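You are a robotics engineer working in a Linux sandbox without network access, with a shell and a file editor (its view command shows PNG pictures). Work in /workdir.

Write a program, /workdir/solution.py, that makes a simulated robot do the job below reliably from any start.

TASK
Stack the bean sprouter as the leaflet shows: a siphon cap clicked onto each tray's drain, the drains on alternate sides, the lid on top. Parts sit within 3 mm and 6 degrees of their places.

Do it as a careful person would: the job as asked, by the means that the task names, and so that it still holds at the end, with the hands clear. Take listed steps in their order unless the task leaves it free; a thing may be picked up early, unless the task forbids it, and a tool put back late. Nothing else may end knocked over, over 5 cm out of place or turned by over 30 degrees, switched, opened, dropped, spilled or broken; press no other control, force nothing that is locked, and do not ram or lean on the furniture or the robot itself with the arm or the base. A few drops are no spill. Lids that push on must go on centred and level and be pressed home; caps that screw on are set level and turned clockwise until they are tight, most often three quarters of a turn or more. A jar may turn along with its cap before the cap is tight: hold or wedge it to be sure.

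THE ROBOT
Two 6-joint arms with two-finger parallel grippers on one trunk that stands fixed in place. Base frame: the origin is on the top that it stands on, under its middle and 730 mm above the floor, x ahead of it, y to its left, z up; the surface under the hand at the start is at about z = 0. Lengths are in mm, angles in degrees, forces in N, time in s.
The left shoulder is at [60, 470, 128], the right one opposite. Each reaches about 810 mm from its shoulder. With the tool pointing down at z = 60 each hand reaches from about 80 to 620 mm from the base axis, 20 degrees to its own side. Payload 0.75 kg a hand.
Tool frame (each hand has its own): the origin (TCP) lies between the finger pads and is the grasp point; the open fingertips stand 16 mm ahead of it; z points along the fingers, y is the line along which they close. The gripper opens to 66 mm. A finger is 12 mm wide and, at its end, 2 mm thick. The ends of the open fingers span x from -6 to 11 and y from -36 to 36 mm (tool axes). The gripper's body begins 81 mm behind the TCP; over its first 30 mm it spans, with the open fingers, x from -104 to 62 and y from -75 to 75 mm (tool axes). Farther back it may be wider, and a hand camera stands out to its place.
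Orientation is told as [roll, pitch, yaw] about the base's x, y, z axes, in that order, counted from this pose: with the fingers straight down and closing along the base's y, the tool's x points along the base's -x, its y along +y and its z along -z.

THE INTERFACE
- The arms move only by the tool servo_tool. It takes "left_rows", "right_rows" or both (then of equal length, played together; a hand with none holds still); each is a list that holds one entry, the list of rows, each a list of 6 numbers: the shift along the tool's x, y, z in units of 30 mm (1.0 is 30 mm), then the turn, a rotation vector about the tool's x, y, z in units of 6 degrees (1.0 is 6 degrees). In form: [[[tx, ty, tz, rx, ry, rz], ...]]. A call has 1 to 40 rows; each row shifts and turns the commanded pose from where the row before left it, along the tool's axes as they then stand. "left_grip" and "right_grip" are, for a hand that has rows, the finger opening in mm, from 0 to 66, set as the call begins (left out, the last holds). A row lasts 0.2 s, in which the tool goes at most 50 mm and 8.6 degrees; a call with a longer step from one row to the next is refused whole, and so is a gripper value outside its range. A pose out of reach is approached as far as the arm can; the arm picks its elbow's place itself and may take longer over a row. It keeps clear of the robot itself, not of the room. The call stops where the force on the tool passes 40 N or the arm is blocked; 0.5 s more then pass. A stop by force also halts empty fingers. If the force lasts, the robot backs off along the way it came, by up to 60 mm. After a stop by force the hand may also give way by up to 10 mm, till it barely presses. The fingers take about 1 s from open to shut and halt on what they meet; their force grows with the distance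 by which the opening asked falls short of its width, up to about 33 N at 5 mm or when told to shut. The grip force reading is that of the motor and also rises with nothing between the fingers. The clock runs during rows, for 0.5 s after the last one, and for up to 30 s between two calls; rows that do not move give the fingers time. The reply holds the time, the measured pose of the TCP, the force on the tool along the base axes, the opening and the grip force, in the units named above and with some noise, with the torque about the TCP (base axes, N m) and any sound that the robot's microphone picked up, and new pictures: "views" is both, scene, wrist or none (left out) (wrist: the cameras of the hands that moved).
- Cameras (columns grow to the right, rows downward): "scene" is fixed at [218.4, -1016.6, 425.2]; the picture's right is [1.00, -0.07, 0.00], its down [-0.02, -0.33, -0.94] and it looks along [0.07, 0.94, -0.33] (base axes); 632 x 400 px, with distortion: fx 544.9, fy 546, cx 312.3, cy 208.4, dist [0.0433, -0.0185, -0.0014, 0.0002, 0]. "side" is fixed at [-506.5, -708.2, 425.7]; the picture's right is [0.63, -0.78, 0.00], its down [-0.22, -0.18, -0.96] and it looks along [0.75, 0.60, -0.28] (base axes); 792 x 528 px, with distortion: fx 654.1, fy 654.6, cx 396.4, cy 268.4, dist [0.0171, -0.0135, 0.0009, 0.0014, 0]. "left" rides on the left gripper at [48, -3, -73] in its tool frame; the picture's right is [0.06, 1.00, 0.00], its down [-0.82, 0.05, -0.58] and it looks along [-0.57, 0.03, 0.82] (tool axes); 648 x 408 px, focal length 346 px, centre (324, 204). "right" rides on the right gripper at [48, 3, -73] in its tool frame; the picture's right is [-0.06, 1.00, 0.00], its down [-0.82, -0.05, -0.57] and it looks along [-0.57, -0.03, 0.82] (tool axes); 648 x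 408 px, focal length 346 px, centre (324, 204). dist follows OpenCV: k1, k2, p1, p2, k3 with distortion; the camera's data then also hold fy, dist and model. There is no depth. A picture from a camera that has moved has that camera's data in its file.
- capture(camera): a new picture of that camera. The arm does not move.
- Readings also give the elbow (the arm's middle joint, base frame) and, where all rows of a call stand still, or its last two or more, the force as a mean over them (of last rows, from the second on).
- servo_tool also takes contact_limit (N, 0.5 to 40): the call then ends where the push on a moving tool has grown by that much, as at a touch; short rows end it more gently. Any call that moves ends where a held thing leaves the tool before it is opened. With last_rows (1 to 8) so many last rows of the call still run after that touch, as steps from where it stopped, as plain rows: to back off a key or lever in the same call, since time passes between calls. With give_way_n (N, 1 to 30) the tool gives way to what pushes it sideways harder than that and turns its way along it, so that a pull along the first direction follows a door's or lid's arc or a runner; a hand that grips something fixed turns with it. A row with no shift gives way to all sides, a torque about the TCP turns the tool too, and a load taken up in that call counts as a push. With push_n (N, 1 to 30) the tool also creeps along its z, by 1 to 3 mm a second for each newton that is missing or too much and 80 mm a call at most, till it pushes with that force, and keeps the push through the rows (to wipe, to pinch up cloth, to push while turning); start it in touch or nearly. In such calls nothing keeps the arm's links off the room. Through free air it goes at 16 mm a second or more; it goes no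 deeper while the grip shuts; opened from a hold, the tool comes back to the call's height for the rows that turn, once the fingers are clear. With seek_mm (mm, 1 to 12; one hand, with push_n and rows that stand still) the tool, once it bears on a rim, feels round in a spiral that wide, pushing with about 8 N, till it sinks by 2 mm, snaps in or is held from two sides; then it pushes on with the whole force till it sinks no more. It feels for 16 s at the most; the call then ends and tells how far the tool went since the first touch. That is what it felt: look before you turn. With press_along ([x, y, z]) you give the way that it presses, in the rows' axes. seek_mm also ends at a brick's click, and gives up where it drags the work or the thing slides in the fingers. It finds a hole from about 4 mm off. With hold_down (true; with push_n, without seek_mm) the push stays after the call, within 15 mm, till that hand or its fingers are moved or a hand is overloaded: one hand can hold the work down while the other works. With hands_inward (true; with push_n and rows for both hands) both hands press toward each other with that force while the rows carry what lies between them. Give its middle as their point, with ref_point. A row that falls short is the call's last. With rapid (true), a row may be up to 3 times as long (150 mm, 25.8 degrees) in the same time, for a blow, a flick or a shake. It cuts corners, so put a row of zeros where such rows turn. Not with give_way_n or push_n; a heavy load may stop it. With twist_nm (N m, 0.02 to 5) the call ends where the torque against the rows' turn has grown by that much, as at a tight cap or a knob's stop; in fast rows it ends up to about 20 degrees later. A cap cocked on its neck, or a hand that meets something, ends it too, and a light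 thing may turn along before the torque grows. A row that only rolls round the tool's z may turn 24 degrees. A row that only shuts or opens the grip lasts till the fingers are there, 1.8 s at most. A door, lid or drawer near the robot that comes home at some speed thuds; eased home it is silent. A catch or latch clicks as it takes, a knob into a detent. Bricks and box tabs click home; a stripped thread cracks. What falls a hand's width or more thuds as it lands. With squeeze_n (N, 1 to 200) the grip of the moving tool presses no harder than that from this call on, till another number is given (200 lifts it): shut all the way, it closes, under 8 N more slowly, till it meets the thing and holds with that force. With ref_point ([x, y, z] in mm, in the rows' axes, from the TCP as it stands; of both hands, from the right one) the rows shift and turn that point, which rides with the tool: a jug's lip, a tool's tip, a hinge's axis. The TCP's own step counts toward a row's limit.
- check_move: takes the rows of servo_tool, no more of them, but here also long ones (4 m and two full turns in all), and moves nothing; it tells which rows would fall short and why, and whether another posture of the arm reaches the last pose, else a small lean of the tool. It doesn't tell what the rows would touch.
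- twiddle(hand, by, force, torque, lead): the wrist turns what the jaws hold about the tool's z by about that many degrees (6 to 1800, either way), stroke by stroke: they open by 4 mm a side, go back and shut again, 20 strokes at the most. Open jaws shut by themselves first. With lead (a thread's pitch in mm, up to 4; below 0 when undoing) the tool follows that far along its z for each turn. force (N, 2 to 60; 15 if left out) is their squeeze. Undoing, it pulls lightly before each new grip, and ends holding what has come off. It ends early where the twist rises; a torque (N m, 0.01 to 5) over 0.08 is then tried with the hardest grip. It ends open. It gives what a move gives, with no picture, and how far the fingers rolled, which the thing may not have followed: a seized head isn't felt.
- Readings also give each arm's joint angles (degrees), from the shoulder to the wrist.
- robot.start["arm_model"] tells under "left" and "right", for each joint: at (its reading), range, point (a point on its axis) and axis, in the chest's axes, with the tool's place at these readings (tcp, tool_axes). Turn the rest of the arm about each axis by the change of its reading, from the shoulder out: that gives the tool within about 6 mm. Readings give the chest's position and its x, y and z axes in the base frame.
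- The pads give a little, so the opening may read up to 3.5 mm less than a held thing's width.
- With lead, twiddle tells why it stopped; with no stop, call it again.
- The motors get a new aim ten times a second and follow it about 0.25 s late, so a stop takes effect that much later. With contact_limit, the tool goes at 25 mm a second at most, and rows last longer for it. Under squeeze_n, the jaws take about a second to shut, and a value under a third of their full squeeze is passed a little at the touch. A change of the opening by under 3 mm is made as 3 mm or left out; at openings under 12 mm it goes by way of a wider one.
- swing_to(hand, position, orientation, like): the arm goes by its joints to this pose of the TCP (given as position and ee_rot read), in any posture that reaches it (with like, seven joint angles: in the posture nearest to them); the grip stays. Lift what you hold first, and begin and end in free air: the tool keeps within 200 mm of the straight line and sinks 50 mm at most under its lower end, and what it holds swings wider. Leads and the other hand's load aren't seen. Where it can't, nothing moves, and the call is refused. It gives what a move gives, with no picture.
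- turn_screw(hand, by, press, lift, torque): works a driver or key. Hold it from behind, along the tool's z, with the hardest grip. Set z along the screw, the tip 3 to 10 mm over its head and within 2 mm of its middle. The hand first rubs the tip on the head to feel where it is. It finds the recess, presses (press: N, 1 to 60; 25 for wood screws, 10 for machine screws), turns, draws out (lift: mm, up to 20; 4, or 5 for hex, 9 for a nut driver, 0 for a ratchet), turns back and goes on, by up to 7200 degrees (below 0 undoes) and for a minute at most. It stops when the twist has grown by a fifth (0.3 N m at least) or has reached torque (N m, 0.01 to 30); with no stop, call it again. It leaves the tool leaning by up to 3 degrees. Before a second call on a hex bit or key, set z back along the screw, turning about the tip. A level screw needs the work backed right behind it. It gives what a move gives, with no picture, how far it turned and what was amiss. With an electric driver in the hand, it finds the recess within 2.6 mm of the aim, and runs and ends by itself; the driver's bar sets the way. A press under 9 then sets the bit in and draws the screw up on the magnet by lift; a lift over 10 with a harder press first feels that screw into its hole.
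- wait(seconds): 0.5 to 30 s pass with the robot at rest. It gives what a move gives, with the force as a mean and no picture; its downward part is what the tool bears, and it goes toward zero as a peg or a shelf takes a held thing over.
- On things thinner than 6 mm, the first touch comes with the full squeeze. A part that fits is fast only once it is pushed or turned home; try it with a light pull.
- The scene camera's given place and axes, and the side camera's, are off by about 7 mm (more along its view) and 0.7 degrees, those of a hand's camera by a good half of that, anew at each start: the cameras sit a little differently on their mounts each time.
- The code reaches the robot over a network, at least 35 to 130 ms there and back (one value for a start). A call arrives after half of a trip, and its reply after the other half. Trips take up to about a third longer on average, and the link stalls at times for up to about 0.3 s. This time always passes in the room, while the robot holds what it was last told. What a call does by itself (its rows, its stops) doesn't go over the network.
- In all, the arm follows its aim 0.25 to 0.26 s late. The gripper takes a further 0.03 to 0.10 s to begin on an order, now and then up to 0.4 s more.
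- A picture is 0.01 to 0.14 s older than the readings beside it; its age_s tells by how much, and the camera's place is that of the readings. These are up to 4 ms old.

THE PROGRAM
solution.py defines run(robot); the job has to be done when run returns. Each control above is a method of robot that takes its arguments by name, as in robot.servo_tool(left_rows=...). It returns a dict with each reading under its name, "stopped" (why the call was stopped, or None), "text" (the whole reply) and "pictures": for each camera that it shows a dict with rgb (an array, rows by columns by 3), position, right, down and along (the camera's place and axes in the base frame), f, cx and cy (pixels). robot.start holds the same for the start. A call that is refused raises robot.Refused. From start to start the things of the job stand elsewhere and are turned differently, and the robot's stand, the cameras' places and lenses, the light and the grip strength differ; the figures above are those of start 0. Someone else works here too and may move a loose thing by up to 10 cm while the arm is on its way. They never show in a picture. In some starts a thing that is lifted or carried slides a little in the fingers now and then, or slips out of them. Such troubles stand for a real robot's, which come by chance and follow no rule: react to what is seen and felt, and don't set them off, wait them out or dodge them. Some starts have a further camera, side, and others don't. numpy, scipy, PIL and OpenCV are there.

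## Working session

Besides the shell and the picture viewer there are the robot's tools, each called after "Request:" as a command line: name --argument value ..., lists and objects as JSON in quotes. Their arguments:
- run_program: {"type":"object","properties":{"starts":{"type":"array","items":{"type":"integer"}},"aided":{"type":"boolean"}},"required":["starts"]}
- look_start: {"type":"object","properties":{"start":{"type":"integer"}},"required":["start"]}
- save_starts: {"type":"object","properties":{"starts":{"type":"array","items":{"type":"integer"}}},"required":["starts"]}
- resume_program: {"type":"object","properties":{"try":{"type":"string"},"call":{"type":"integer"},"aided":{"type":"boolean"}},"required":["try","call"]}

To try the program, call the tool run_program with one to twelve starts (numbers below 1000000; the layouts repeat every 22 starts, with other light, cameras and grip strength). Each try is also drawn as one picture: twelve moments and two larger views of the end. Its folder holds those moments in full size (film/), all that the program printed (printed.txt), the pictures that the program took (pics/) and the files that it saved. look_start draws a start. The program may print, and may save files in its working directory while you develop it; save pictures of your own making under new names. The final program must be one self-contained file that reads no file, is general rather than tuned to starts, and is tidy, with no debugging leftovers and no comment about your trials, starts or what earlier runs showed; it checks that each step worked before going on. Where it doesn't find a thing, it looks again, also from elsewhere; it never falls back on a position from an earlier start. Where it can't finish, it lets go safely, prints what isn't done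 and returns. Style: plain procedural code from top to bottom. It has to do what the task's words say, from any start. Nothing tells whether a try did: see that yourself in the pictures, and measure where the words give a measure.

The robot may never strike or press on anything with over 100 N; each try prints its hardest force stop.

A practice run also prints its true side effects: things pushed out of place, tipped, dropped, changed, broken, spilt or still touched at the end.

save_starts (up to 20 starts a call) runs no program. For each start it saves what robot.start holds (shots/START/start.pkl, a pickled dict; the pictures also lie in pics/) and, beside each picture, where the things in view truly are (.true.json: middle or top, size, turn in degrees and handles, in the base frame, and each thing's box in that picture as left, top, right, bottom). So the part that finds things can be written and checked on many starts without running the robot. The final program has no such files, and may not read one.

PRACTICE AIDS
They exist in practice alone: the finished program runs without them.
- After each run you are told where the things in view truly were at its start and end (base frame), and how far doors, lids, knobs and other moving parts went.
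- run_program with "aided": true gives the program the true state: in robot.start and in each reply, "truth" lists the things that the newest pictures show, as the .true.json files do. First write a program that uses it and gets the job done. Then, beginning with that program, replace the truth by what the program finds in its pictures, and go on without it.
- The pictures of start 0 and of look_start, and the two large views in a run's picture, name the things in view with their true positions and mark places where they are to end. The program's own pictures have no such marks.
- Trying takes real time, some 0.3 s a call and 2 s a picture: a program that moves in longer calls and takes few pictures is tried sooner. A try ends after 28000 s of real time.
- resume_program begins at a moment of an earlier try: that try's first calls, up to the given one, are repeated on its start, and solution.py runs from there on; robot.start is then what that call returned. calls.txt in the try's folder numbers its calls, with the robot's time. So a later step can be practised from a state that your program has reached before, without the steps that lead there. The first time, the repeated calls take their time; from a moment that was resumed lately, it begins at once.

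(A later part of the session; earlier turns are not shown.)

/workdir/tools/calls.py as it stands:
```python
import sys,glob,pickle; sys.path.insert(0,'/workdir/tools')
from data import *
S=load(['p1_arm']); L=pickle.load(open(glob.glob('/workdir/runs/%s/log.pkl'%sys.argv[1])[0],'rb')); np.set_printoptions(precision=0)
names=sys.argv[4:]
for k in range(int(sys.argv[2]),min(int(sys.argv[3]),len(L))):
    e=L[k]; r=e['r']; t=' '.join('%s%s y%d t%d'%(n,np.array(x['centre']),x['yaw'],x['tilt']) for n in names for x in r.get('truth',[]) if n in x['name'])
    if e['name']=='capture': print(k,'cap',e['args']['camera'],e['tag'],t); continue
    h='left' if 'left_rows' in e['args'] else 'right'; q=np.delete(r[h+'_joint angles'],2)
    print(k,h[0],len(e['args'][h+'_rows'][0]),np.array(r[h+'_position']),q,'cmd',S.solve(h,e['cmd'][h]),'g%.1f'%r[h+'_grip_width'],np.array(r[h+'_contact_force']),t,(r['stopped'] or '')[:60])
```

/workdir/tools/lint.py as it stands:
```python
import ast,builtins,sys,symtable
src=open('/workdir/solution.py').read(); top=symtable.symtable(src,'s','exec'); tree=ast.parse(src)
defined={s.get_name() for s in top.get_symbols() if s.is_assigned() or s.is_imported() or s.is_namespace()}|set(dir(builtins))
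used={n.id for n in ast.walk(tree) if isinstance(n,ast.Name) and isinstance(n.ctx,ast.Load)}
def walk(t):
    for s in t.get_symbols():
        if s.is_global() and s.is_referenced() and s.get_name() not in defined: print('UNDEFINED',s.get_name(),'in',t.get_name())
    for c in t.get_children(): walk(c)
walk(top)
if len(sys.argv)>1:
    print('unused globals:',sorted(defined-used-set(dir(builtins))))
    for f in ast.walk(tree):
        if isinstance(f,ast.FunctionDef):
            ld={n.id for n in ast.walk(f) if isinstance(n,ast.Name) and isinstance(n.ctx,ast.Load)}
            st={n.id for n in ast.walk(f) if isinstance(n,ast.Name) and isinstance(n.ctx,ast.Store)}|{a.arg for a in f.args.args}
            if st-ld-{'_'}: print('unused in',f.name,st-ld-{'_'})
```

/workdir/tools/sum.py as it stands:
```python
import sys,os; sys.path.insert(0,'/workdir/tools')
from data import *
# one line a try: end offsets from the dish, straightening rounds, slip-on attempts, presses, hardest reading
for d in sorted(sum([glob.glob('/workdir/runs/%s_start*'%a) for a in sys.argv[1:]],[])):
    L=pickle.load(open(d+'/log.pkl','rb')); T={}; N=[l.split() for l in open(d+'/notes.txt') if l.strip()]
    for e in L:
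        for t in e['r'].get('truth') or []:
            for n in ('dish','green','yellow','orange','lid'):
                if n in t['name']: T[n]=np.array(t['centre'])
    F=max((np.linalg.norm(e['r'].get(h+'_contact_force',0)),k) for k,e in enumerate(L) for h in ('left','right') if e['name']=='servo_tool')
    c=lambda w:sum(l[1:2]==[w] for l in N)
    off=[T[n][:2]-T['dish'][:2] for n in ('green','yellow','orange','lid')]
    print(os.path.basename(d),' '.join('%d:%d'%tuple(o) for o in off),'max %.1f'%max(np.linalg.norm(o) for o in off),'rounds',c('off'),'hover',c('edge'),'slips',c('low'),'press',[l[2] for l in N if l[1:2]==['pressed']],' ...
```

Request:
run_program --starts '[212,206,208,200,201,202]' --aided true

```text
start 212: the program ran to its end; ended at 1012 s after 453 calls; force stops 0; side effects: none; picture: runs/050_start212/film.png
truly, at the start (base frame, mm): sprouter drip dish middle [135.0, 14.0, 23.0], turned -99.0 degrees; green sprouting tray middle [275.0, 195.0, 23.0], turned 13.0 degrees; yellow sprouting tray middle [327.0, 379.0, 23.0], turned -161.0 degrees; orange sprouting tray middle [302.0, -149.0, 23.0], turned -5.0 degrees; vented sprouter lid middle [390.0, -444.0, 15.0], turned -115.0 degrees; siphon cap middle [387.0, -317.0, 9.0], turned 146.0 degrees; siphon cap middle [137.0, -264.0, 9.0], turned -5.0 degrees; siphon cap middle [416.0, -264.0, 9.0], turned -49.0 degrees; peg rack middle [278.0, -278.0, 9.0], turned -90.0 degrees; leaflet middle [500.0, -20.0, 133.0], turned -90.0 degrees
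truly, at the end (base frame, mm): sprouter drip dish middle [136.0, 11.0, 23.0], turned -99.0 degrees; green sprouting tray middle [136.0, 10.0, 62.0], turned -99.0 degrees; yellow sprouting tray middle [135.0, 10.0, 102.0], turned 81.0 degrees; orange sprouting tray middle [135.0, 10.0, 142.0], turned -100.0 degrees; vented sprouter lid middle [136.0, 10.0, 174.0], turned 80.0 degrees; siphon cap middle [142.0, 55.0, 100.0], turned 126.0 degrees; siphon cap middle [129.0, -34.0, 60.0], turned -71.0 degrees; siphon cap middle [128.0, -34.0, 140.0], turned -33.0 degrees; peg rack middle [278.0, -278.0, 9.0], turned -90.0 degrees; red plug middle [245.0, -670.0, 8.0], turned -90.0 degrees; red plug middle [245.0, -750.0, 8.0], turned -90.0 degrees; red lead middle [124.0, -710.0, 3.0]
182 Trying again: cap0 is not where it was.
372 Trying again: orange is not where it was.
453 The sprouter is stacked.

start 206: the program ran to its end; ended at 925 s after 443 calls; force stops 0; side effects: none; picture: runs/050_start206/film.png
truly, at the start (base frame, mm): sprouter drip dish middle [294.0, -15.0, 23.0], turned -91.0 degrees; green sprouting tray middle [110.0, 161.0, 23.0], turned -128.0 degrees; yellow sprouting tray middle [293.0, 415.0, 23.0], turned 166.0 degrees; orange sprouting tray middle [270.0, -168.0, 23.0], turned 1.0 degrees; vented sprouter lid middle [274.0, -460.0, 15.0], turned -127.0 degrees; siphon cap middle [172.0, -44.0, 9.0], turned -96.0 degrees; siphon cap middle [413.0, -317.0, 9.0], turned -7.0 degrees; siphon cap middle [142.0, -243.0, 9.0], turned 9.0 degrees; leaflet middle [543.0, 54.0, 133.0], turned -104.0 degrees; peg rack middle [219.0, -282.0, 9.0], turned -106.0 degrees; red plug middle [245.0, -670.0, 8.0], turned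 -90.0 degrees
truly, at the end (base frame, mm): sprouter drip dish middle [294.0, -16.0, 23.0], turned -91.0 degrees; green sprouting tray middle [293.0, -15.0, 62.0], turned -91.0 degrees; yellow sprouting tray middle [294.0, -16.0, 102.0], turned 89.0 degrees; orange sprouting tray middle [294.0, -16.0, 142.0], turned -91.0 degrees; vented sprouter lid middle [293.0, -16.0, 174.0], turned -91.0 degrees; siphon cap middle [295.0, 29.0, 100.0], turned 96.0 degrees; siphon cap middle [292.0, -60.0, 60.0], turned -89.0 degrees; siphon cap middle [293.0, -61.0, 140.0], turned 162.0 degrees; peg rack middle [220.0, -282.0, 9.0], turned -106.0 degrees; red plug middle [245.0, -670.0, 8.0], turned -90.0 degrees; red plug middle [245.0, -750.0, 8.0], turned -90.0 degrees; red lead middle [124.0, -710.0, 3.0]
443 The sprouter is stacked.

start 208: the program ran to its end; ended at 1108 s after 567 calls; force stops 0; side effects: none; picture: runs/050_start208/film.png
truly, at the start (base frame, mm): sprouter drip dish middle [206.0, 13.0, 23.0], turned -119.0 degrees; green sprouting tray middle [212.0, 215.0, 23.0], turned -66.0 degrees; yellow sprouting tray middle [380.0, 437.0, 23.0], turned 82.0 degrees; orange sprouting tray middle [244.0, -170.0, 23.0], turned 90.0 degrees; vented sprouter lid middle [393.0, -419.0, 15.0], turned -101.0 degrees; siphon cap middle [345.0, -234.0, 9.0], turned 27.0 degrees; siphon cap middle [353.0, -125.0, 9.0], turned 134.0 degrees; siphon cap middle [165.0, -346.0, 9.0], turned 99.0 degrees; leaflet middle [502.0, -27.0, 133.0], turned -92.0 degrees; peg rack middle [278.0, -278.0, 9.0], turned -90.0 degrees
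truly, at the end (base frame, mm): sprouter drip dish middle [205.0, 13.0, 23.0], turned -119.0 degrees; green sprouting tray middle [206.0, 14.0, 62.0], turned -119.0 degrees; yellow sprouting tray middle [206.0, 13.0, 102.0], turned 61.0 degrees; orange sprouting tray middle [206.0, 14.0, 142.0], turned -119.0 degrees; vented sprouter lid middle [207.0, 14.0, 174.0], turned -119.0 degrees; siphon cap middle [184.0, -25.0, 140.0], turned 119.0 degrees; siphon cap middle [184.0, -26.0, 60.0], turned 21.0 degrees; siphon cap middle [228.0, 53.0, 100.0], turned -22.0 degrees; peg rack middle [278.0, -278.0, 9.0], turned -90.0 degrees; red plug middle [245.0, -670.0, 8.0], turned -90.0 degrees; red lead middle [124.0, -710.0, 3.0]
319 Trying again: orange is not where it was.
567 The sprouter is stacked.

start 200: the program ran to its end; ended at 1018 s after 465 calls; force stops 0; side effects: none; picture: runs/050_start200/film.png
truly, at the start (base frame, mm): sprouter drip dish middle [245.0, -49.0, 23.0], turned -138.0 degrees; green sprouting tray middle [179.0, 131.0, 23.0], turned 1.0 degrees; yellow sprouting tray middle [420.0, 281.0, 23.0], turned 45.0 degrees; orange sprouting tray middle [298.0, -230.0, 23.0], turned 178.0 degrees; vented sprouter lid middle [337.0, -488.0, 15.0], turned 143.0 degrees; siphon cap middle [202.0, -416.0, 9.0], turned -39.0 degrees; siphon cap middle [190.0, -315.0, 9.0], turned 170.0 degrees; siphon cap middle [237.0, -374.0, 9.0], turned 178.0 degrees; leaflet middle [540.0, -81.0, 133.0], turned -86.0 degrees; peg rack middle [278.0, -328.0, 9.0], turned -90.0 degrees
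truly, at the end (base frame, mm): sprouter drip dish middle [244.0, -49.0, 23.0], turned -137.0 degrees; green sprouting tray middle [245.0, -49.0, 62.0], turned -137.0 degrees; yellow sprouting tray middle [245.0, -48.0, 102.0], turned 43.0 degrees; orange sprouting tray middle [245.0, -49.0, 142.0], turned -137.0 degrees; vented sprouter lid middle [246.0, -49.0, 174.0], turned -137.0 degrees; siphon cap middle [212.0, -79.0, 140.0], turned 75.0 degrees; siphon cap middle [278.0, -18.0, 100.0], turned -86.0 degrees; siphon cap middle [212.0, -79.0, 60.0], turned -117.0 degrees; peg rack middle [278.0, -328.0, 9.0], turned -90.0 degrees; red plug middle [245.0, -720.0, 8.0], turned -90.0 degrees; red lead middle [124.0, -760.0, 3.0]; red plug middle [245.0, -800.0, 8.0], turned -90.0 degrees
167 Trying again: yellow is not where it was.
465 The sprouter is stacked.

start 201: the program ran to its end; ended at 1001 s after 466 calls; force stops 0; side effects: none; picture: runs/050_start201/film.png
truly, at the start (base frame, mm): sprouter drip dish middle [296.0, 5.0, 23.0], turned -71.0 degrees; green sprouting tray middle [296.0, 185.0, 23.0], turned -5.0 degrees; yellow sprouting tray middle [294.0, 372.0, 23.0], turned -156.0 degrees; orange sprouting tray middle [239.0, -182.0, 23.0], turned 1.0 degrees; vented sprouter lid middle [364.0, -416.0, 15.0], turned 157.0 degrees; siphon cap middle [186.0, -297.0, 9.0], turned -163.0 degrees; siphon cap middle [382.0, -168.0, 9.0], turned -153.0 degrees; siphon cap middle [190.0, -375.0, 9.0], turned 62.0 degrees; leaflet middle [543.0, -4.0, 133.0], turned -94.0 degrees; peg rack middle [278.0, -278.0, 9.0], turned -90.0 degrees
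truly, at the end (base frame, mm): sprouter drip dish middle [295.0, 5.0, 23.0], turned -70.0 degrees; green sprouting tray middle [295.0, 4.0, 62.0], turned -70.0 degrees; yellow sprouting tray middle [296.0, 4.0, 102.0], turned 110.0 degrees; orange sprouting tray middle [296.0, 4.0, 142.0], turned -71.0 degrees; vented sprouter lid middle [295.0, 4.0, 174.0], turned -71.0 degrees; siphon cap middle [281.0, 46.0, 100.0], turned -169.0 degrees; siphon cap middle [310.0, -38.0, 60.0], turned -30.0 degrees; siphon cap middle [311.0, -38.0, 140.0], turned 75.0 degrees; peg rack middle [278.0, -278.0, 9.0], turned -90.0 degrees; red plug middle [245.0, -670.0, 8.0], turned -90.0 degrees; red plug middle [245.0, -750.0, 8.0], turned -90.0 degrees; red lead middle [124.0, -710.0, 3.0]
198 Trying again: cap2 is not where it was.
466 The sprouter is stacked.

start 202: the program ran to its end; ended at 930 s after 430 calls; force stops 0; side effects: none; picture: runs/050_start202/film.png
truly, at the start (base frame, mm): sprouter drip dish middle [250.0, 29.0, 23.0], turned -26.0 degrees; green sprouting tray middle [194.0, 204.0, 23.0], turned 7.0 degrees; yellow sprouting tray middle [267.0, 413.0, 23.0], turned 31.0 degrees; orange sprouting tray middle [231.0, -148.0, 23.0], turned 88.0 degrees; vented sprouter lid middle [382.0, -409.0, 15.0], turned 125.0 degrees; siphon cap middle [332.0, -126.0, 9.0], turned 145.0 degrees; siphon cap middle [148.0, -150.0, 9.0], turned -126.0 degrees; siphon cap middle [135.0, -87.0, 9.0], turned 15.0 degrees; leaflet middle [533.0, 106.0, 133.0], turned -79.0 degrees; peg rack middle [278.0, -278.0, 9.0], turned -90.0 degrees
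truly, at the end (base frame, mm): sprouter drip dish middle [250.0, 29.0, 23.0], turned -26.0 degrees; green sprouting tray middle [249.0, 29.0, 62.0], turned -26.0 degrees; yellow sprouting tray middle [250.0, 29.0, 102.0], turned 154.0 degrees; orange sprouting tray middle [249.0, 29.0, 142.0], turned -26.0 degrees; vented sprouter lid middle [250.0, 29.0, 174.0], turned 154.0 degrees; siphon cap middle [210.0, 49.0, 100.0], turned -179.0 degrees; siphon cap middle [289.0, 9.0, 140.0], turned 180.0 degrees; siphon cap middle [290.0, 9.0, 60.0], turned 9.0 degrees; peg rack middle [278.0, -278.0, 9.0], turned -90.0 degrees; red plug middle [245.0, -670.0, 8.0], turned -90.0 degrees; red plug middle [245.0, -750.0, 8.0], turned -90.0 degrees; red lead middle [124.0, -710.0, 3.0]
430 The sprouter is stacked.
```

```bash
cd /workdir && export OMP_NUM_THREADS=1; cp tmp/final_048.py solution.py; python3 tools/sum.py 050
```

```text
050_start200 1:0 1:1 1:0 2:0 max 2.0 rounds 1 hover 3 slips 3 press ['3', '3', '3'] F 30@40 retry 1
050_start201 0:-1 1:-1 1:-1 0:-1 max 1.4 rounds 1 hover 5 slips 5 press ['4', '3', '4'] F 33@254 retry 1
050_start202 -1:0 0:0 -1:0 0:0 max 1.0 rounds 1 hover 3 slips 3 press ['3', '4', '2'] F 30@278 retry 0
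050_start206 -1:1 0:0 0:0 -1:0 max 1.4 rounds 2 hover 3 slips 3 press ['3', '2', '4'] F 34@439 retry 0
050_start208 1:1 1:0 1:1 2:1 max 2.2 rounds 3 hover 5 slips 4 press ['3', '3', '3'] F 39@541 retry 1
050_start212 0:-1 -1:-1 -1:-1 0:-1 max 1.4 rounds 1 hover 4 slips 3 press ['3', '3', '4'] F 34@224 retry 2
```

```bash
cd /workdir && export OMP_NUM_THREADS=1; awk '$1>=360' runs/050_start212/notes.txt | cut -c1-170; echo; awk '$1>=440' runs/050_start208/notes.txt | cut -c1-170; python3 tools/calls.py 050_start208 532 548
```

```text
362 above [ 0.4 1.5 0.7 -0.8 0.3 -0.1] 1.0 0.36
370 grip lid 15.3 [-0.5 0.4 0.6]
372 >> Trying again: orange is not where it was.
390 found orange [140. 12.6 116.5] -99.17309781541039 1.0348094017254554 0.9225835024136281
392 look lid [ 0.2 -1.6 0.2 -0.3 -0.1 0. ] 1.0 0.92 0.1
392 plan right 25 [ 0. 0. 23.] 0 16
395 above [-0.4 1.4 0.3 -0.2 0.2 -0.1] 1.0 0.4
401 grip lid 15.0 [ 0.2 -0.5 0.3]
403 ref [ 0.4 1.1 -1.3 0. 0. 0.5] 0.49 0.43
406 part [-2.1 4.4 27.1 2.1 -1.1 -0.2] 0.47 'gap 30.5'
410 part [ 2. 2.9 12.9 0.2 0.6 0.1] 0.46 'gap 13.8'
414 part [ 0.4 -1. 11.5 -0.1 0.5 0. ] 0.47 'gap 12.2'
416 part [-1. -2.7 1.6 -0.5 -0.2 -0.1] 0.44 'gap 2.3'
419 part [ 2. 0.1 1. 0.4 -0.3 -0.3] 0.46 'gap 1.7'
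420 base [[139.3 12.3] 0.33 [141.1 12.9] 0.33] T[137. 12.] -1:-1 0:-2 0:-3 0:-4 z174
422 part [ 1.5 1.2 1.9 0.7 -0.1 -0.1] 0.44 'gap 2.7'
447 part [-0.1 -0.4 1.3 0.4 -0.1 -0.4] 0.41 'gap 1.9'
447 base [[140.1 11.8] 0.27 [141.4 12.5] 0.34] T[136. 11.] 0:-1 -1:-1 -1:-1 0:-1 z174
447 off [-0.4 -0.1 0. ]
450 part [-0.3 -0.4 1.5 0.6 -0.1 -0.2] 0.45 'gap 2.3'
450 == clear the hands
453 >> The sprouter is stacked.

443 !! snap
443 pressed 3 [-1.3 1.3 -4.8] {'' 'snap'} [-0.1 -3.0 16.8] None T[ -0.2 0.4 -15.5] t3
444 == put the lid on
448 look lid [-0.4 -0.4 -0.1 0.4 0.1 0. ] 1.0 1.0 -0.3
448 plan right 24 [ 0. 0. 23.] 0 16
451 above [ 0.9 1.1 -0.2 -0.6 0.1 0. ] 1.0 0.36
459 grip lid 15.2 [0.7 1.6 1.1]
461 ref [-1.1 0.2 -0.5 0.2 0.1 -0.1] 0.86 0.86
463 part [ 3. 0.4 34.2 -0.9 -1.1 0.1] 0.88 'gap 36.4'
467 part [-3.3 -1.1 13.3 -0.1 0.1 -0.2] 0.89 'gap 13.5'
470 part [ 0.3 -0.1 12.3 0.3 -0.9 0.2] 0.76 'gap 13.7'
472 part [ 1.4 0.3 2.9 0.3 -0.2 0.1] 0.76 'gap 3.4'
475 part [-1.4 -0.4 -0.7 0.1 -0.8 0.6] 0.91 'gap 0.4'
476 base [[206.2 15.5] 0.37 [207.1 17. ] 0.26] T[205. 13.] -1:-1 0:-2 -1:-3 -2:-2 z174
478 part [-1. -0.6 -0.8 0.1 -0.9 0.7] 0.88 'gap 0.4'
505 part [ 2.4 -2.1 -0.7 0.2 -0.8 0.1] 0.88 'gap 2.2'
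505 base [[207.1 16.3] 0.37 [207.3 17.2] 0.26] T[205. 13.] 0:1 1:1 0:0 1:0 z174
505 off [-0.5 -1. 0. ]
507 part [ 2.5 -3. -0.4 0.1 -0.9 0.3] 0.91 'gap 2.9'
532 part [ 1.4 -1.4 -0.7 0.2 -0.7 -0.6] 0.88 'gap 1.0'
532 base [[207.7 16.5] 0.38 [207.3 17.2] 0.28] T[205. 13.] 0:1 0:0 -1:0 0:-1 z174
532 off [-1.9 -1.6 0. ]
534 part [ 1.5 -2.3 -0.2 0.1 -0.9 -0.6] 0.85 'gap 1.8'
561 part [ 4.3 -2.9 -0.7 0.2 -0.8 -0.2] 0.91 'gap 4.2'
561 base [[208.1 16.6] 0.39 [207.5 17.3] 0.27] T[205. 13.] 1:1 1:0 1:1 2:1 z174
561 off [0.6 0.2 0. ]
564 part [ 4.3 -2.7 -0.5 0.2 -0.8 -0.2] 0.94 'gap 4.1'
564 == clear the hands
567 >> The sprouter is stacked.
532 cap left set lid 
533 r 5 [209.  19. 194.] [ 74.  36.  42.  -2. 104.  14.] cmd [ 74.  35.  43.  -3. 103.  14.] g15.2 [-2. -5.  0.]  
534 cap left set lid 
535 r 2 [211.  27. 198.] [ 74.  40.  36.  -2. 107.  14.] cmd [ 74.  40.  36.  -2. 106.  14.] g15.2 [ -9. -33. -10.]  
536 r 2 [211.  28. 198.] [ 74.  40.  35.  -2. 108.  14.] cmd [ 74.  41.  35.  -2. 107.  14.] g15.2 [ -9. -34.  -9.]  
537 r 2 [211.  28. 197.] [ 74.  40.  35.  -2. 108.  14.] cmd [ 74.  41.  35.  -2. 108.  14.] g15.2 [ -2. -13.   2.]  
538 r 2 [210.  27. 197.] [ 74.  40.  34.  -2. 108.  14.] cmd [ 74.  41.  34.  -2. 108.  14.] g15.2 [ -2. -14.   1.]  
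539 r 2 [208.  25. 196.] [ 74.  41.  34.  -2. 109.  14.] cmd [ 74.  39.  35.  -2. 108.  14.] g15.2 [ -2. -12.  -8.]  
540 r 2 [208.  26. 196.] [ 74.  41.  34.  -2. 109.  14.] cmd [ 74.  39.  35.  -2. 108.  14.] g15.2 [ 5. 12.  5.]  
541 r 2 [206.  21. 193.] [ 74.  38.  39.  -2. 106.  14.] cmd [ 74.  36.  39.  -2. 106.  14.] g15.2 [10. 35. 13.]  
542 r 2 [208.  20. 194.] [ 74.  38.  39.  -2. 107.  14.] cmd [ 74.  36.  39.  -2. 107.  14.] g15.2 [ 2. 12. -1.]  
543 r 2 [209.  19. 194.] [ 74.  38.  39.  -2. 107.  13.] cmd [ 73.  36.  40.  -2. 106.  13.] g15.2 [ 3.  9. -2.]  
544 r 2 [210.  18. 195.] [ 74.  38.  39.  -2. 107.  13.] cmd [ 73.  36.  40.  -2. 106.  13.] g15.2 [ -3.  -4. -11.]  
545 r 2 [210.  18. 195.] [ 74.  38.  39.  -2. 107.  13.] cmd [ 73.  35.  40.  -2. 106.  13.] g15.2 [-1. -1. -8.]  
546 r 2 [212.  18. 199.] [ 74.  38.  39.  -2. 106.  13.] cmd [ 73.  35.  40.  -2. 106.  13.] g15.2 [ 6. 22.  4.]  
547 r 2 [212.  22. 199.] [ 74.  39.  37.  -2. 107.  13.] cmd [ 74.  39.  38.  -2. 106.  14.] g15.2 [ -6. -20.  -7.]  
```

```bash
cd /workdir && export OMP_NUM_THREADS=1; python3 tools/final.py; python3 tools/lint.py solution.py; cp solution.py tmp/final_051.py; rm -rf tmp/src_v12; cp -r src tmp/src_v12; diff tmp/final_048.py solution.py; ls -d runs/*start2[1-9]? | sed 's/.*start//' | sort -n | tail -3
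```

```text
2082 lines; longest 120
unused globals: ['_']
unused in run {'robot'}
276,277c276,277
<         if stopped:
<             return stopped
---
>         if stopped or not state['load'] and reading[hand + '_contact_force'][2] > 20:
>             return stopped or 'the fingers have met something'
567a568,569
>         elif kind == 'glare':
>             mask = np.minimum(red, green) > np.maximum(blue + 12, 236)
704a707,726
> def mask_edges(mask, places, normals, reach):
>     """The places along the normals at which the mask ends, and whether it does."""
>     offsets = np.arange(-reach - 4, reach + 5.)
>     sums = np.cumsum(across(mask, places, normals, offsets), 1)
>     drop = 2 * sums[:, 4:-4] - sums[:, :-8] - sums[:, 8:]
>     k = (drop - np.abs(offsets[4:-4]) / reach).argmax(1)
>     return places + normals * (offsets[4:-4][k, None] + .5), drop[np.arange(len(k)), k] > 2.8
> 
> 
> def mind_glare(view, name, pose, points, edges, normals, found, reach):
>     """Where glare burns out a tray's near wall, puts the inner edge of its rim in the place of its foot."""
>     inner = np.clip(points, [-72.5, -52.5, 46], [72.5, 52.5, 46])
>     glare, places = mask_of(view, 'glare'), project(view, carry(pose, inner))
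>     wall = pixels(glare, project(view, carry(pose, points + np.arange(0, 31, 6)[:, None, None] * UP))).min(0)
>     ends, swap = mask_edges(1 - glare, places, normals, reach)
>     before, after = across(view['rgb'].mean(2).astype(np.float32), ends, normals, np.array([-3., 1.])).T
>     swap &= (after - before > 25) & (points[:, 2] < 7) & (wall > .9) & ~found & (name in TRAYS)
>     return np.where(swap[:, None], inner, points), np.where(swap[:, None], ends, edges), found | swap
> 
> 
729,734c751,753
<         offsets = np.arange(-reach - 4, reach + 5.)
<         sums = np.cumsum(across(mask, places, normals, offsets), 1)
<         drop = 2 * sums[:, 4:-4] - sums[:, :-8] - sums[:, 8:]
<         k = (drop - np.abs(offsets[4:-4]) / reach).argmax(1)
<         edges = places + normals * (offsets[4:-4][k, None] + .5)
<         good = (drop[np.arange(len(k)), k] > 2.8) & (pixels(free, edges)[0] > .9)
---
>         edges, good = mask_edges(mask, places, normals, reach)
>         points, edges, good = mind_glare(view, name, pose, points, edges, normals, good, reach)
>         good &= pixels(free, edges)[0] > .9
743c762,764
<         good = (strength > 16) & (inside > .5) & (outside < .5) & (pixels(free, edges)[0] > .9)
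---
>         good = (strength > 16) & (inside > .5) & (outside < .5)
>         points, edges, good = mind_glare(view, name, pose, points, edges, normals, good, reach)
>         good &= pixels(free, edges)[0] > .9
1629c1650,1651
<     hand = max(HANDS, key=lambda other: plan_carry(other, name, seats)[0] + 8 * (other == hand))
---
>     favoured = [hand] + [eye for eye, _ in poor_viewpoints]
>     hand = max(HANDS, key=lambda other: plan_carry(other, name, seats)[0] + 8 * favoured.count(other))
1666c1688
<         tried = sum(max(0, 200 - np.linalg.norm(pose[:3, 3] - place)) for place in poor_viewpoints)
---
>         tried = sum(max(0, 200 - np.linalg.norm(pose[:3, 3] - place)) for _, place in poor_viewpoints)
1676a1699,1703
> def shun_viewpoint(eye):
>     """Notes that this hand's camera saw badly from here, so that another viewpoint or the other hand is tried."""
>     poor_viewpoints.append((eye, tool(eye)[:3, 3]))
> 
> 
1708c1735
<         poor_viewpoints.append(tool(OTHER[hand])[:3, 3])
---
>         shun_viewpoint(OTHER[hand])
1778a1806
>         shun_viewpoint(eye)
1790c1818
<         poor_viewpoints.append(tool(eye)[:3, 3])
---
>         shun_viewpoint(eye)
2007c2035
< def persist(step, name, tries=8):
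---
> def persist(step, name, tries=12):
213
214
215
```

Request:
run_program --starts '[216,217,218,219,220,221,222,223,224,225,226,227]'

```text
start 216: the program ran to its end; ended at 1143 s after 496 calls; force stops 0; side effects: none; picture: runs/051_start216/film.png
truly, at the start (base frame, mm): sprouter drip dish middle [271.0, 28.0, 23.0], turned 3.0 degrees; green sprouting tray middle [162.0, 196.0, 23.0], turned 155.0 degrees; yellow sprouting tray middle [277.0, 404.0, 23.0], turned -169.0 degrees; orange sprouting tray middle [305.0, -146.0, 23.0], turned -175.0 degrees; vented sprouter lid middle [335.0, -436.0, 15.0], turned -95.0 degrees; siphon cap middle [89.0, -258.0, 9.0], turned -10.0 degrees; siphon cap middle [211.0, -327.0, 9.0], turned -64.0 degrees; siphon cap middle [149.0, -77.0, 9.0], turned -13.0 degrees; leaflet middle [553.0, 12.0, 133.0], turned -92.0 degrees; peg rack middle [208.0, -281.0, 9.0], turned -81.0 degrees
truly, at the end (base frame, mm): sprouter drip dish middle [270.0, 28.0, 23.0], turned 3.0 degrees; green sprouting tray middle [269.0, 29.0, 62.0], turned -177.0 degrees; yellow sprouting tray middle [269.0, 29.0, 102.0], turned 3.0 degrees; orange sprouting tray middle [269.0, 28.0, 142.0], turned -177.0 degrees; vented sprouter lid middle [270.0, 29.0, 174.0], turned 3.0 degrees; siphon cap middle [314.0, 31.0, 100.0], turned 31.0 degrees; siphon cap middle [224.0, 26.0, 140.0], turned 9.0 degrees; siphon cap middle [224.0, 27.0, 60.0], turned -97.0 degrees; peg rack middle [208.0, -281.0, 9.0], turned -81.0 degrees; red plug middle [245.0, -670.0, 8.0], turned -90.0 degrees; red plug middle [245.0, -750.0, 8.0], turned -90.0 degrees; red lead middle [124.0, -710.0, 3.0]
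Trying again: the right arm was stopped: stopped in row 6 (right hand): the held thing left the tool; the commanded pose is now the measured one.
Trying again: the right arm was stopped: stopped in row 6 (right hand): the held thing left the tool; the commanded pose is now the measured one.
The sprouter is stacked.

start 217: the program ran to its end; ended at 1093 s after 521 calls; force stops 0; side effects: none; picture: runs/051_start217/film.png
truly, at the start (base frame, mm): sprouter drip dish middle [287.0, 12.0, 23.0], turned 172.0 degrees; green sprouting tray middle [160.0, 155.0, 23.0], turned -3.0 degrees; yellow sprouting tray middle [273.0, 377.0, 23.0], turned -136.0 degrees; orange sprouting tray middle [229.0, -142.0, 23.0], turned -5.0 degrees; vented sprouter lid middle [311.0, -378.0, 15.0], turned 174.0 degrees; siphon cap middle [364.0, -83.0, 9.0], turned 14.0 degrees; siphon cap middle [417.0, -254.0, 9.0], turned 30.0 degrees; siphon cap middle [252.0, -209.0, 9.0], turned -101.0 degrees; leaflet middle [519.0, 57.0, 133.0], turned -88.0 degrees; peg rack middle [252.0, -268.0, 9.0], turned -82.0 degrees
truly, at the end (base frame, mm): sprouter drip dish middle [287.0, 11.0, 23.0], turned 173.0 degrees; green sprouting tray middle [286.0, 11.0, 62.0], turned 173.0 degrees; yellow sprouting tray middle [286.0, 11.0, 102.0], turned -7.0 degrees; orange sprouting tray middle [287.0, 11.0, 142.0], turned 173.0 degrees; vented sprouter lid middle [286.0, 11.0, 174.0], turned 173.0 degrees; siphon cap middle [331.0, 6.0, 100.0], turned -26.0 degrees; siphon cap middle [241.0, 16.0, 60.0], turned -13.0 degrees; peg rack middle [252.0, -268.0, 9.0], turned -82.0 degrees; red plug middle [245.0, -670.0, 8.0], turned -90.0 degrees; red plug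 middle [245.0, -750.0, 8.0], turned -90.0 degrees; red lead middle [124.0, -710.0, 3.0]
Trying again: cap2 is not where it was.
The sprouter is stacked.

start 218: the program ran to its end; ended at 1135 s after 566 calls; force stops 0; side effects: none; picture: runs/051_start218/film.png
truly, at the start (base frame, mm): sprouter drip dish middle [180.0, -5.0, 23.0], turned 176.0 degrees; green sprouting tray middle [197.0, 257.0, 23.0], turned -173.0 degrees; yellow sprouting tray middle [384.0, 436.0, 23.0], turned -68.0 degrees; orange sprouting tray middle [278.0, -145.0, 23.0], turned -6.0 degrees; vented sprouter lid middle [260.0, -451.0, 15.0], turned -97.0 degrees; siphon cap middle [424.0, -228.0, 9.0], turned 130.0 degrees; siphon cap middle [398.0, -309.0, 9.0], turned 179.0 degrees; siphon cap middle [316.0, -316.0, 9.0], turned -27.0 degrees; leaflet middle [529.0, 91.0, 133.0], turned -74.0 degrees; peg rack middle [278.0, -278.0, 9.0], turned -90.0 degrees
truly, at the end (base frame, mm): sprouter drip dish middle [180.0, -5.0, 23.0], turned 175.0 degrees; green sprouting tray middle [181.0, -5.0, 62.0], turned -5.0 degrees; yellow sprouting tray middle [182.0, -4.0, 102.0], turned 175.0 degrees; orange sprouting tray middle [181.0, -4.0, 142.0], turned -5.0 degrees; vented sprouter lid middle [182.0, -4.0, 174.0], turned -5.0 degrees; siphon cap middle [226.0, -9.0, 60.0], turned -112.0 degrees; siphon cap middle [137.0, 0.0, 100.0], turned 9.0 degrees; siphon cap middle [226.0, -8.0, 140.0], turned 115.0 degrees; red plug middle [245.0, -670.0, 8.0], turned -90.0 degrees; peg rack middle [278.0, -278.0, 9.0], turned -90.0 degrees; red lead middle [124.0, -710.0, 3.0]
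Trying again: orange is not where it was.
Trying again: the right arm was stopped: stopped in row 2 (right hand): the held thing left the tool; the commanded pose is now the measured one.
The sprouter is stacked.

start 219: the program ran to its end; ended at 935 s after 431 calls; force stops 0; side effects: none; picture: runs/051_start219/film.png
truly, at the start (base frame, mm): sprouter drip dish middle [172.0, 25.0, 23.0], turned -121.0 degrees; green sprouting tray middle [287.0, 255.0, 23.0], turned 19.0 degrees; yellow sprouting tray middle [352.0, 440.0, 23.0], turned 144.0 degrees; orange sprouting tray middle [256.0, -152.0, 23.0], turned 171.0 degrees; vented sprouter lid middle [256.0, -456.0, 15.0], turned 69.0 degrees; siphon cap middle [424.0, -268.0, 9.0], turned -164.0 degrees; siphon cap middle [158.0, -296.0, 9.0], turned -103.0 degrees; siphon cap middle [131.0, -219.0, 9.0], turned -25.0 degrees; peg rack middle [278.0, -278.0, 9.0], turned -90.0 degrees; leaflet middle [551.0, 12.0, 133.0], turned -94.0 degrees
truly, at the end (base frame, mm): sprouter drip dish middle [172.0, 24.0, 23.0], turned -122.0 degrees; green sprouting tray middle [172.0, 25.0, 62.0], turned -123.0 degrees; yellow sprouting tray middle [173.0, 25.0, 102.0], turned 57.0 degrees; orange sprouting tray middle [174.0, 25.0, 142.0], turned -123.0 degrees; vented sprouter lid middle [174.0, 24.0, 174.0], turned 57.0 degrees; siphon cap middle [148.0, -13.0, 60.0], turned -165.0 degrees; siphon cap middle [198.0, 63.0, 100.0], turned 3.0 degrees; siphon cap middle [149.0, -13.0, 140.0], turned 65.0 degrees; peg rack middle [278.0, -278.0, 9.0], turned -90.0 degrees; red plug middle [245.0, -670.0, 8.0], turned -90.0 degrees; red lead middle [124.0, -710.0, 3.0]
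The sprouter is stacked.

start 220: the program ran to its end; ended at 900 s after 459 calls; force stops 0; side effects: none; picture: runs/051_start220/film.png
truly, at the start (base frame, mm): sprouter drip dish middle [234.0, 12.0, 23.0], turned -96.0 degrees; green sprouting tray middle [270.0, 222.0, 23.0], turned 108.0 degrees; yellow sprouting tray middle [278.0, 425.0, 23.0], turned 146.0 degrees; orange sprouting tray middle [323.0, -176.0, 23.0], turned 4.0 degrees; vented sprouter lid middle [461.0, -394.0, 15.0], turned -126.0 degrees; siphon cap middle [161.0, -363.0, 9.0], turned 109.0 degrees; siphon cap middle [156.0, -197.0, 9.0], turned -35.0 degrees; siphon cap middle [143.0, -295.0, 9.0], turned 27.0 degrees; peg rack middle [278.0, -278.0, 9.0], turned -90.0 degrees; leaflet middle [525.0, -16.0, 133.0], turned -92.0 degrees
truly, at the end (base frame, mm): sprouter drip dish middle [234.0, 12.0, 23.0], turned -96.0 degrees; green sprouting tray middle [234.0, 11.0, 62.0], turned -96.0 degrees; yellow sprouting tray middle [234.0, 11.0, 102.0], turned 84.0 degrees; orange sprouting tray middle [234.0, 11.0, 142.0], turned -96.0 degrees; vented sprouter lid middle [234.0, 11.0, 174.0], turned -96.0 degrees; siphon cap middle [229.0, -34.0, 140.0], turned 143.0 degrees; siphon cap middle [230.0, -33.0, 60.0], turned -173.0 degrees; siphon cap middle [239.0, 56.0, 100.0], turned -136.0 degrees; red plug middle [245.0, -670.0, 8.0], turned -90.0 degrees; peg rack middle [278.0, -278.0, 9.0], turned -90.0 degrees; red plug middle [245.0, -750.0, 8.0], turned -90.0 degrees; red lead middle [124.0, -710.0, 3.0]
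The sprouter is stacked.

start 221: the program ran to its end; ended at 1067 s after 486 calls; force stops 0; side effects: none; picture: runs/051_start221/film.png
truly, at the start (base frame, mm): sprouter drip dish middle [221.0, 3.0, 23.0], turned 165.0 degrees; green sprouting tray middle [277.0, 182.0, 23.0], turned -30.0 degrees; yellow sprouting tray middle [364.0, 403.0, 23.0], turned -31.0 degrees; orange sprouting tray middle [153.0, -151.0, 23.0], turned 179.0 degrees; vented sprouter lid middle [361.0, -450.0, 15.0], turned -161.0 degrees; siphon cap middle [299.0, -280.0, 14.0], turned 22.0 degrees; siphon cap middle [367.0, -52.0, 9.0], turned 53.0 degrees; siphon cap middle [167.0, -356.0, 9.0], turned -7.0 degrees; peg rack middle [219.0, -291.0, 9.0], turned -83.0 degrees; leaflet middle [539.0, -32.0, 133.0], turned -101.0 degrees
truly, at the end (base frame, mm): sprouter drip dish middle [221.0, 4.0, 23.0], turned 165.0 degrees; green sprouting tray middle [222.0, 4.0, 62.0], turned 165.0 degrees; yellow sprouting tray middle [222.0, 5.0, 102.0], turned -15.0 degrees; orange sprouting tray middle [222.0, 4.0, 142.0], turned 165.0 degrees; vented sprouter lid middle [222.0, 4.0, 174.0], turned -15.0 degrees; siphon cap middle [178.0, 16.0, 140.0], turned -117.0 degrees; siphon cap middle [179.0, 16.0, 60.0], turned -93.0 degrees; siphon cap middle [266.0, -7.0, 100.0], turned -102.0 degrees; peg rack middle [219.0, -291.0, 9.0], turned -83.0 degrees; red plug middle [245.0, -670.0, 8.0], turned -90.0 degrees; red plug middle [245.0, -750.0, 8.0], turned -90.0 degrees; red lead middle [124.0, -710.0, 3.0]
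Trying again: the left arm was stopped: stopped in row 6 (left hand): the held thing left the tool; the commanded pose is now the measured one.
Trying again: the left arm was stopped: stopped in row 6 (left hand): the held thing left the tool; the commanded pose is now the measured one.
The sprouter is stacked.

start 222: the program ran to its end; ended at 1169 s after 508 calls; force stops 0; side effects: none; picture: runs/051_start222/film.png
truly, at the start (base frame, mm): sprouter drip dish middle [245.0, -49.0, 23.0], turned -138.0 degrees; green sprouting tray middle [179.0, 131.0, 23.0], turned 1.0 degrees; yellow sprouting tray middle [420.0, 280.0, 23.0], turned 45.0 degrees; orange sprouting tray middle [298.0, -230.0, 23.0], turned 178.0 degrees; vented sprouter lid middle [337.0, -488.0, 15.0], turned 143.0 degrees; siphon cap middle [202.0, -416.0, 9.0], turned -39.0 degrees; siphon cap middle [190.0, -315.0, 9.0], turned 170.0 degrees; siphon cap middle [237.0, -374.0, 9.0], turned 178.0 degrees; peg rack middle [278.0, -328.0, 9.0], turned -90.0 degrees; leaflet middle [540.0, -81.0, 133.0], turned -87.0 degrees
truly, at the end (base frame, mm): sprouter drip dish middle [246.0, -47.0, 23.0], turned -137.0 degrees; green sprouting tray middle [246.0, -47.0, 62.0], turned -137.0 degrees; yellow sprouting tray middle [247.0, -46.0, 102.0], turned 43.0 degrees; orange sprouting tray middle [246.0, -47.0, 142.0], turned -137.0 degrees; vented sprouter lid middle [246.0, -47.0, 174.0], turned -137.0 degrees; siphon cap middle [214.0, -78.0, 140.0], turned -58.0 degrees; siphon cap middle [279.0, -15.0, 100.0], turned -83.0 degrees; siphon cap middle [213.0, -78.0, 60.0], turned 59.0 degrees; peg rack middle [278.0, -328.0, 9.0], turned -90.0 degrees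; red plug middle [245.0, -720.0, 8.0], turned -90.0 degrees; red lead middle [124.0, -760.0, 3.0]; red plug middle [245.0, -800.0, 8.0], turned -90.0 degrees
Trying again: the green does not go into its seat.
The sprouter is stacked.

start 223: the program ran to its end; ended at 987 s after 490 calls; force stops 0; side effects: none; picture: runs/051_start223/film.png
truly, at the start (base frame, mm): sprouter drip dish middle [296.0, 5.0, 23.0], turned -71.0 degrees; green sprouting tray middle [296.0, 185.0, 23.0], turned -5.0 degrees; yellow sprouting tray middle [294.0, 371.0, 23.0], turned -156.0 degrees; orange sprouting tray middle [239.0, -182.0, 23.0], turned 1.0 degrees; vented sprouter lid middle [364.0, -416.0, 15.0], turned 157.0 degrees; siphon cap middle [186.0, -297.0, 9.0], turned -163.0 degrees; siphon cap middle [382.0, -168.0, 9.0], turned -153.0 degrees; siphon cap middle [190.0, -375.0, 9.0], turned 62.0 degrees; peg rack middle [278.0, -278.0, 9.0], turned -90.0 degrees; leaflet middle [543.0, -5.0, 133.0], turned -94.0 degrees
truly, at the end (base frame, mm): sprouter drip dish middle [295.0, 5.0, 23.0], turned -71.0 degrees; green sprouting tray middle [295.0, 5.0, 62.0], turned -71.0 degrees; yellow sprouting tray middle [295.0, 5.0, 102.0], turned 109.0 degrees; orange sprouting tray middle [295.0, 5.0, 142.0], turned -71.0 degrees; vented sprouter lid middle [295.0, 6.0, 174.0], turned 109.0 degrees; siphon cap middle [281.0, 48.0, 100.0], turned 26.0 degrees; siphon cap middle [309.0, -38.0, 60.0], turned 9.0 degrees; siphon cap middle [309.0, -37.0, 140.0], turned 37.0 degrees; peg rack middle [278.0, -278.0, 9.0], turned -90.0 degrees; red plug middle [245.0, -670.0, 8.0], turned -90.0 degrees; red plug middle [245.0, -750.0,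 8.0], turned -90.0 degrees; red lead middle [124.0, -710.0, 3.0]
The sprouter is stacked.

start 224: the program ran to its end; ended at 964 s after 439 calls; force stops 0; side effects: none; picture: runs/051_start224/film.png
truly, at the start (base frame, mm): sprouter drip dish middle [250.0, 29.0, 23.0], turned -26.0 degrees; green sprouting tray middle [194.0, 204.0, 23.0], turned 7.0 degrees; yellow sprouting tray middle [267.0, 413.0, 23.0], turned 31.0 degrees; orange sprouting tray middle [231.0, -148.0, 23.0], turned 88.0 degrees; vented sprouter lid middle [382.0, -410.0, 15.0], turned 125.0 degrees; siphon cap middle [332.0, -126.0, 9.0], turned 145.0 degrees; siphon cap middle [148.0, -150.0, 9.0], turned -126.0 degrees; siphon cap middle [135.0, -87.0, 9.0], turned 15.0 degrees; peg rack middle [278.0, -278.0, 9.0], turned -90.0 degrees; leaflet middle [533.0, 106.0, 133.0], turned -79.0 degrees
truly, at the end (base frame, mm): sprouter drip dish middle [251.0, 29.0, 23.0], turned -26.0 degrees; green sprouting tray middle [252.0, 30.0, 62.0], turned -26.0 degrees; yellow sprouting tray middle [252.0, 30.0, 102.0], turned 153.0 degrees; orange sprouting tray middle [251.0, 30.0, 142.0], turned -27.0 degrees; vented sprouter lid middle [252.0, 30.0, 174.0], turned 153.0 degrees; siphon cap middle [212.0, 50.0, 100.0], turned -85.0 degrees; siphon cap middle [291.0, 10.0, 140.0], turned 167.0 degrees; siphon cap middle [292.0, 10.0, 60.0], turned -9.0 degrees; peg rack middle [278.0, -278.0, 9.0], turned -90.0 degrees; red plug middle [245.0, -670.0, 8.0], turned -90.0 degrees; red plug middle [245.0, -750.0, 8.0], turned -90.0 degrees; red lead middle [124.0, -710.0, 3.0]
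The sprouter is stacked.

start 225: the program ran to its end; ended at 900 s after 436 calls; force stops 0; side effects: none; picture: runs/051_start225/film.png
truly, at the start (base frame, mm): sprouter drip dish middle [230.0, -20.0, 23.0], turned -95.0 degrees; green sprouting tray middle [211.0, 204.0, 23.0], turned 178.0 degrees; yellow sprouting tray middle [293.0, 388.0, 23.0], turned 157.0 degrees; orange sprouting tray middle [175.0, -225.0, 23.0], turned 174.0 degrees; vented sprouter lid middle [269.0, -434.0, 15.0], turned -174.0 degrees; siphon cap middle [401.0, -344.0, 9.0], turned -38.0 degrees; siphon cap middle [247.0, -526.0, 9.0], turned 110.0 degrees; siphon cap middle [178.0, -336.0, 9.0], turned -23.0 degrees; peg rack middle [314.0, -334.0, 9.0], turned -90.0 degrees
truly, at the end (base frame, mm): sprouter drip dish middle [230.0, -21.0, 23.0], turned -94.0 degrees; green sprouting tray middle [230.0, -21.0, 62.0], turned -95.0 degrees; yellow sprouting tray middle [230.0, -22.0, 102.0], turned 85.0 degrees; orange sprouting tray middle [229.0, -21.0, 142.0], turned -95.0 degrees; vented sprouter lid middle [229.0, -22.0, 174.0], turned -95.0 degrees; siphon cap middle [225.0, -66.0, 140.0], turned -65.0 degrees; siphon cap middle [226.0, -66.0, 60.0], turned 163.0 degrees; siphon cap middle [233.0, 23.0, 100.0], turned -102.0 degrees; peg rack middle [312.0, -331.0, 9.0], turned -88.0 degrees; red plug middle [245.0, -720.0, 8.0], turned -90.0 degrees; red lead middle [124.0, -760.0, 3.0]; red plug middle [245.0, -800.0, 8.0], turned -90.0 degrees
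The sprouter is stacked.

start 226: the program ran to its end; ended at 903 s after 424 calls; force stops 0; side effects: none; picture: runs/051_start226/film.png
truly, at the start (base frame, mm): sprouter drip dish middle [200.0, -8.0, 23.0], turned -12.0 degrees; green sprouting tray middle [288.0, 158.0, 23.0], turned 170.0 degrees; yellow sprouting tray middle [236.0, 321.0, 23.0], turned 4.0 degrees; orange sprouting tray middle [224.0, -182.0, 23.0], turned 0.0 degrees; vented sprouter lid middle [277.0, -458.0, 15.0], turned -32.0 degrees; siphon cap middle [331.0, -43.0, 9.0], turned -82.0 degrees; siphon cap middle [137.0, -306.0, 9.0], turned -30.0 degrees; siphon cap middle [382.0, -243.0, 9.0], turned 15.0 degrees; peg rack middle [278.0, -278.0, 9.0], turned -90.0 degrees
truly, at the end (base frame, mm): sprouter drip dish middle [199.0, -8.0, 23.0], turned -11.0 degrees; green sprouting tray middle [200.0, -8.0, 62.0], turned -11.0 degrees; yellow sprouting tray middle [199.0, -8.0, 102.0], turned 169.0 degrees; orange sprouting tray middle [199.0, -9.0, 142.0], turned -11.0 degrees; vented sprouter lid middle [199.0, -8.0, 174.0], turned -11.0 degrees; siphon cap middle [155.0, 0.0, 100.0], turned -118.0 degrees; siphon cap middle [243.0, -17.0, 140.0], turned 179.0 degrees; siphon cap middle [244.0, -16.0, 60.0], turned 99.0 degrees; peg rack middle [278.0, -278.0, 9.0], turned -90.0 degrees; red plug middle [245.0, -670.0, 8.0], turned -90.0 degrees; red plug middle [245.0, -750.0, 8.0], turned -90.0 degrees; red lead middle [124.0, -710.0, 3.0]
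The sprouter is stacked.

start 227: the program ran to its end; ended at 1149 s after 477 calls; force stops 0; side effects: none; picture: runs/051_start227/film.png
truly, at the start (base frame, mm): sprouter drip dish middle [293.0, -3.0, 23.0], turned -92.0 degrees; green sprouting tray middle [225.0, 171.0, 23.0], turned 0.0 degrees; yellow sprouting tray middle [240.0, 325.0, 23.0], turned -180.0 degrees; orange sprouting tray middle [281.0, -165.0, 23.0], turned 1.0 degrees; vented sprouter lid middle [429.0, -440.0, 15.0], turned -173.0 degrees; siphon cap middle [141.0, -92.0, 9.0], turned 49.0 degrees; siphon cap middle [164.0, -7.0, 9.0], turned -59.0 degrees; siphon cap middle [366.0, -309.0, 9.0], turned 171.0 degrees; leaflet middle [507.0, 37.0, 133.0], turned -81.0 degrees; peg rack middle [278.0, -278.0, 9.0], turned -90.0 degrees
truly, at the end (base frame, mm): sprouter drip dish middle [294.0, -4.0, 23.0], turned -92.0 degrees; green sprouting tray middle [294.0, -3.0, 62.0], turned -92.0 degrees; yellow sprouting tray middle [294.0, -3.0, 102.0], turned 88.0 degrees; orange sprouting tray middle [294.0, -3.0, 142.0], turned -92.0 degrees; vented sprouter lid middle [295.0, -3.0, 174.0], turned -92.0 degrees; siphon cap middle [292.0, -48.0, 60.0], turned 168.0 degrees; siphon cap middle [293.0, -48.0, 140.0], turned -54.0 degrees; siphon cap middle [296.0, 42.0, 100.0], turned -149.0 degrees; red plug middle [245.0, -670.0, 8.0], turned -90.0 degrees; peg rack middle [278.0, -278.0, 9.0], turned -90.0 degrees; red plug middle [245.0, -750.0, 8.0], turned -90.0 degrees; red lead middle [124.0, -710.0, 3.0]
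Trying again: dish is not where it was.
Trying again: cap2 is not where it was.
The sprouter is stacked.
```

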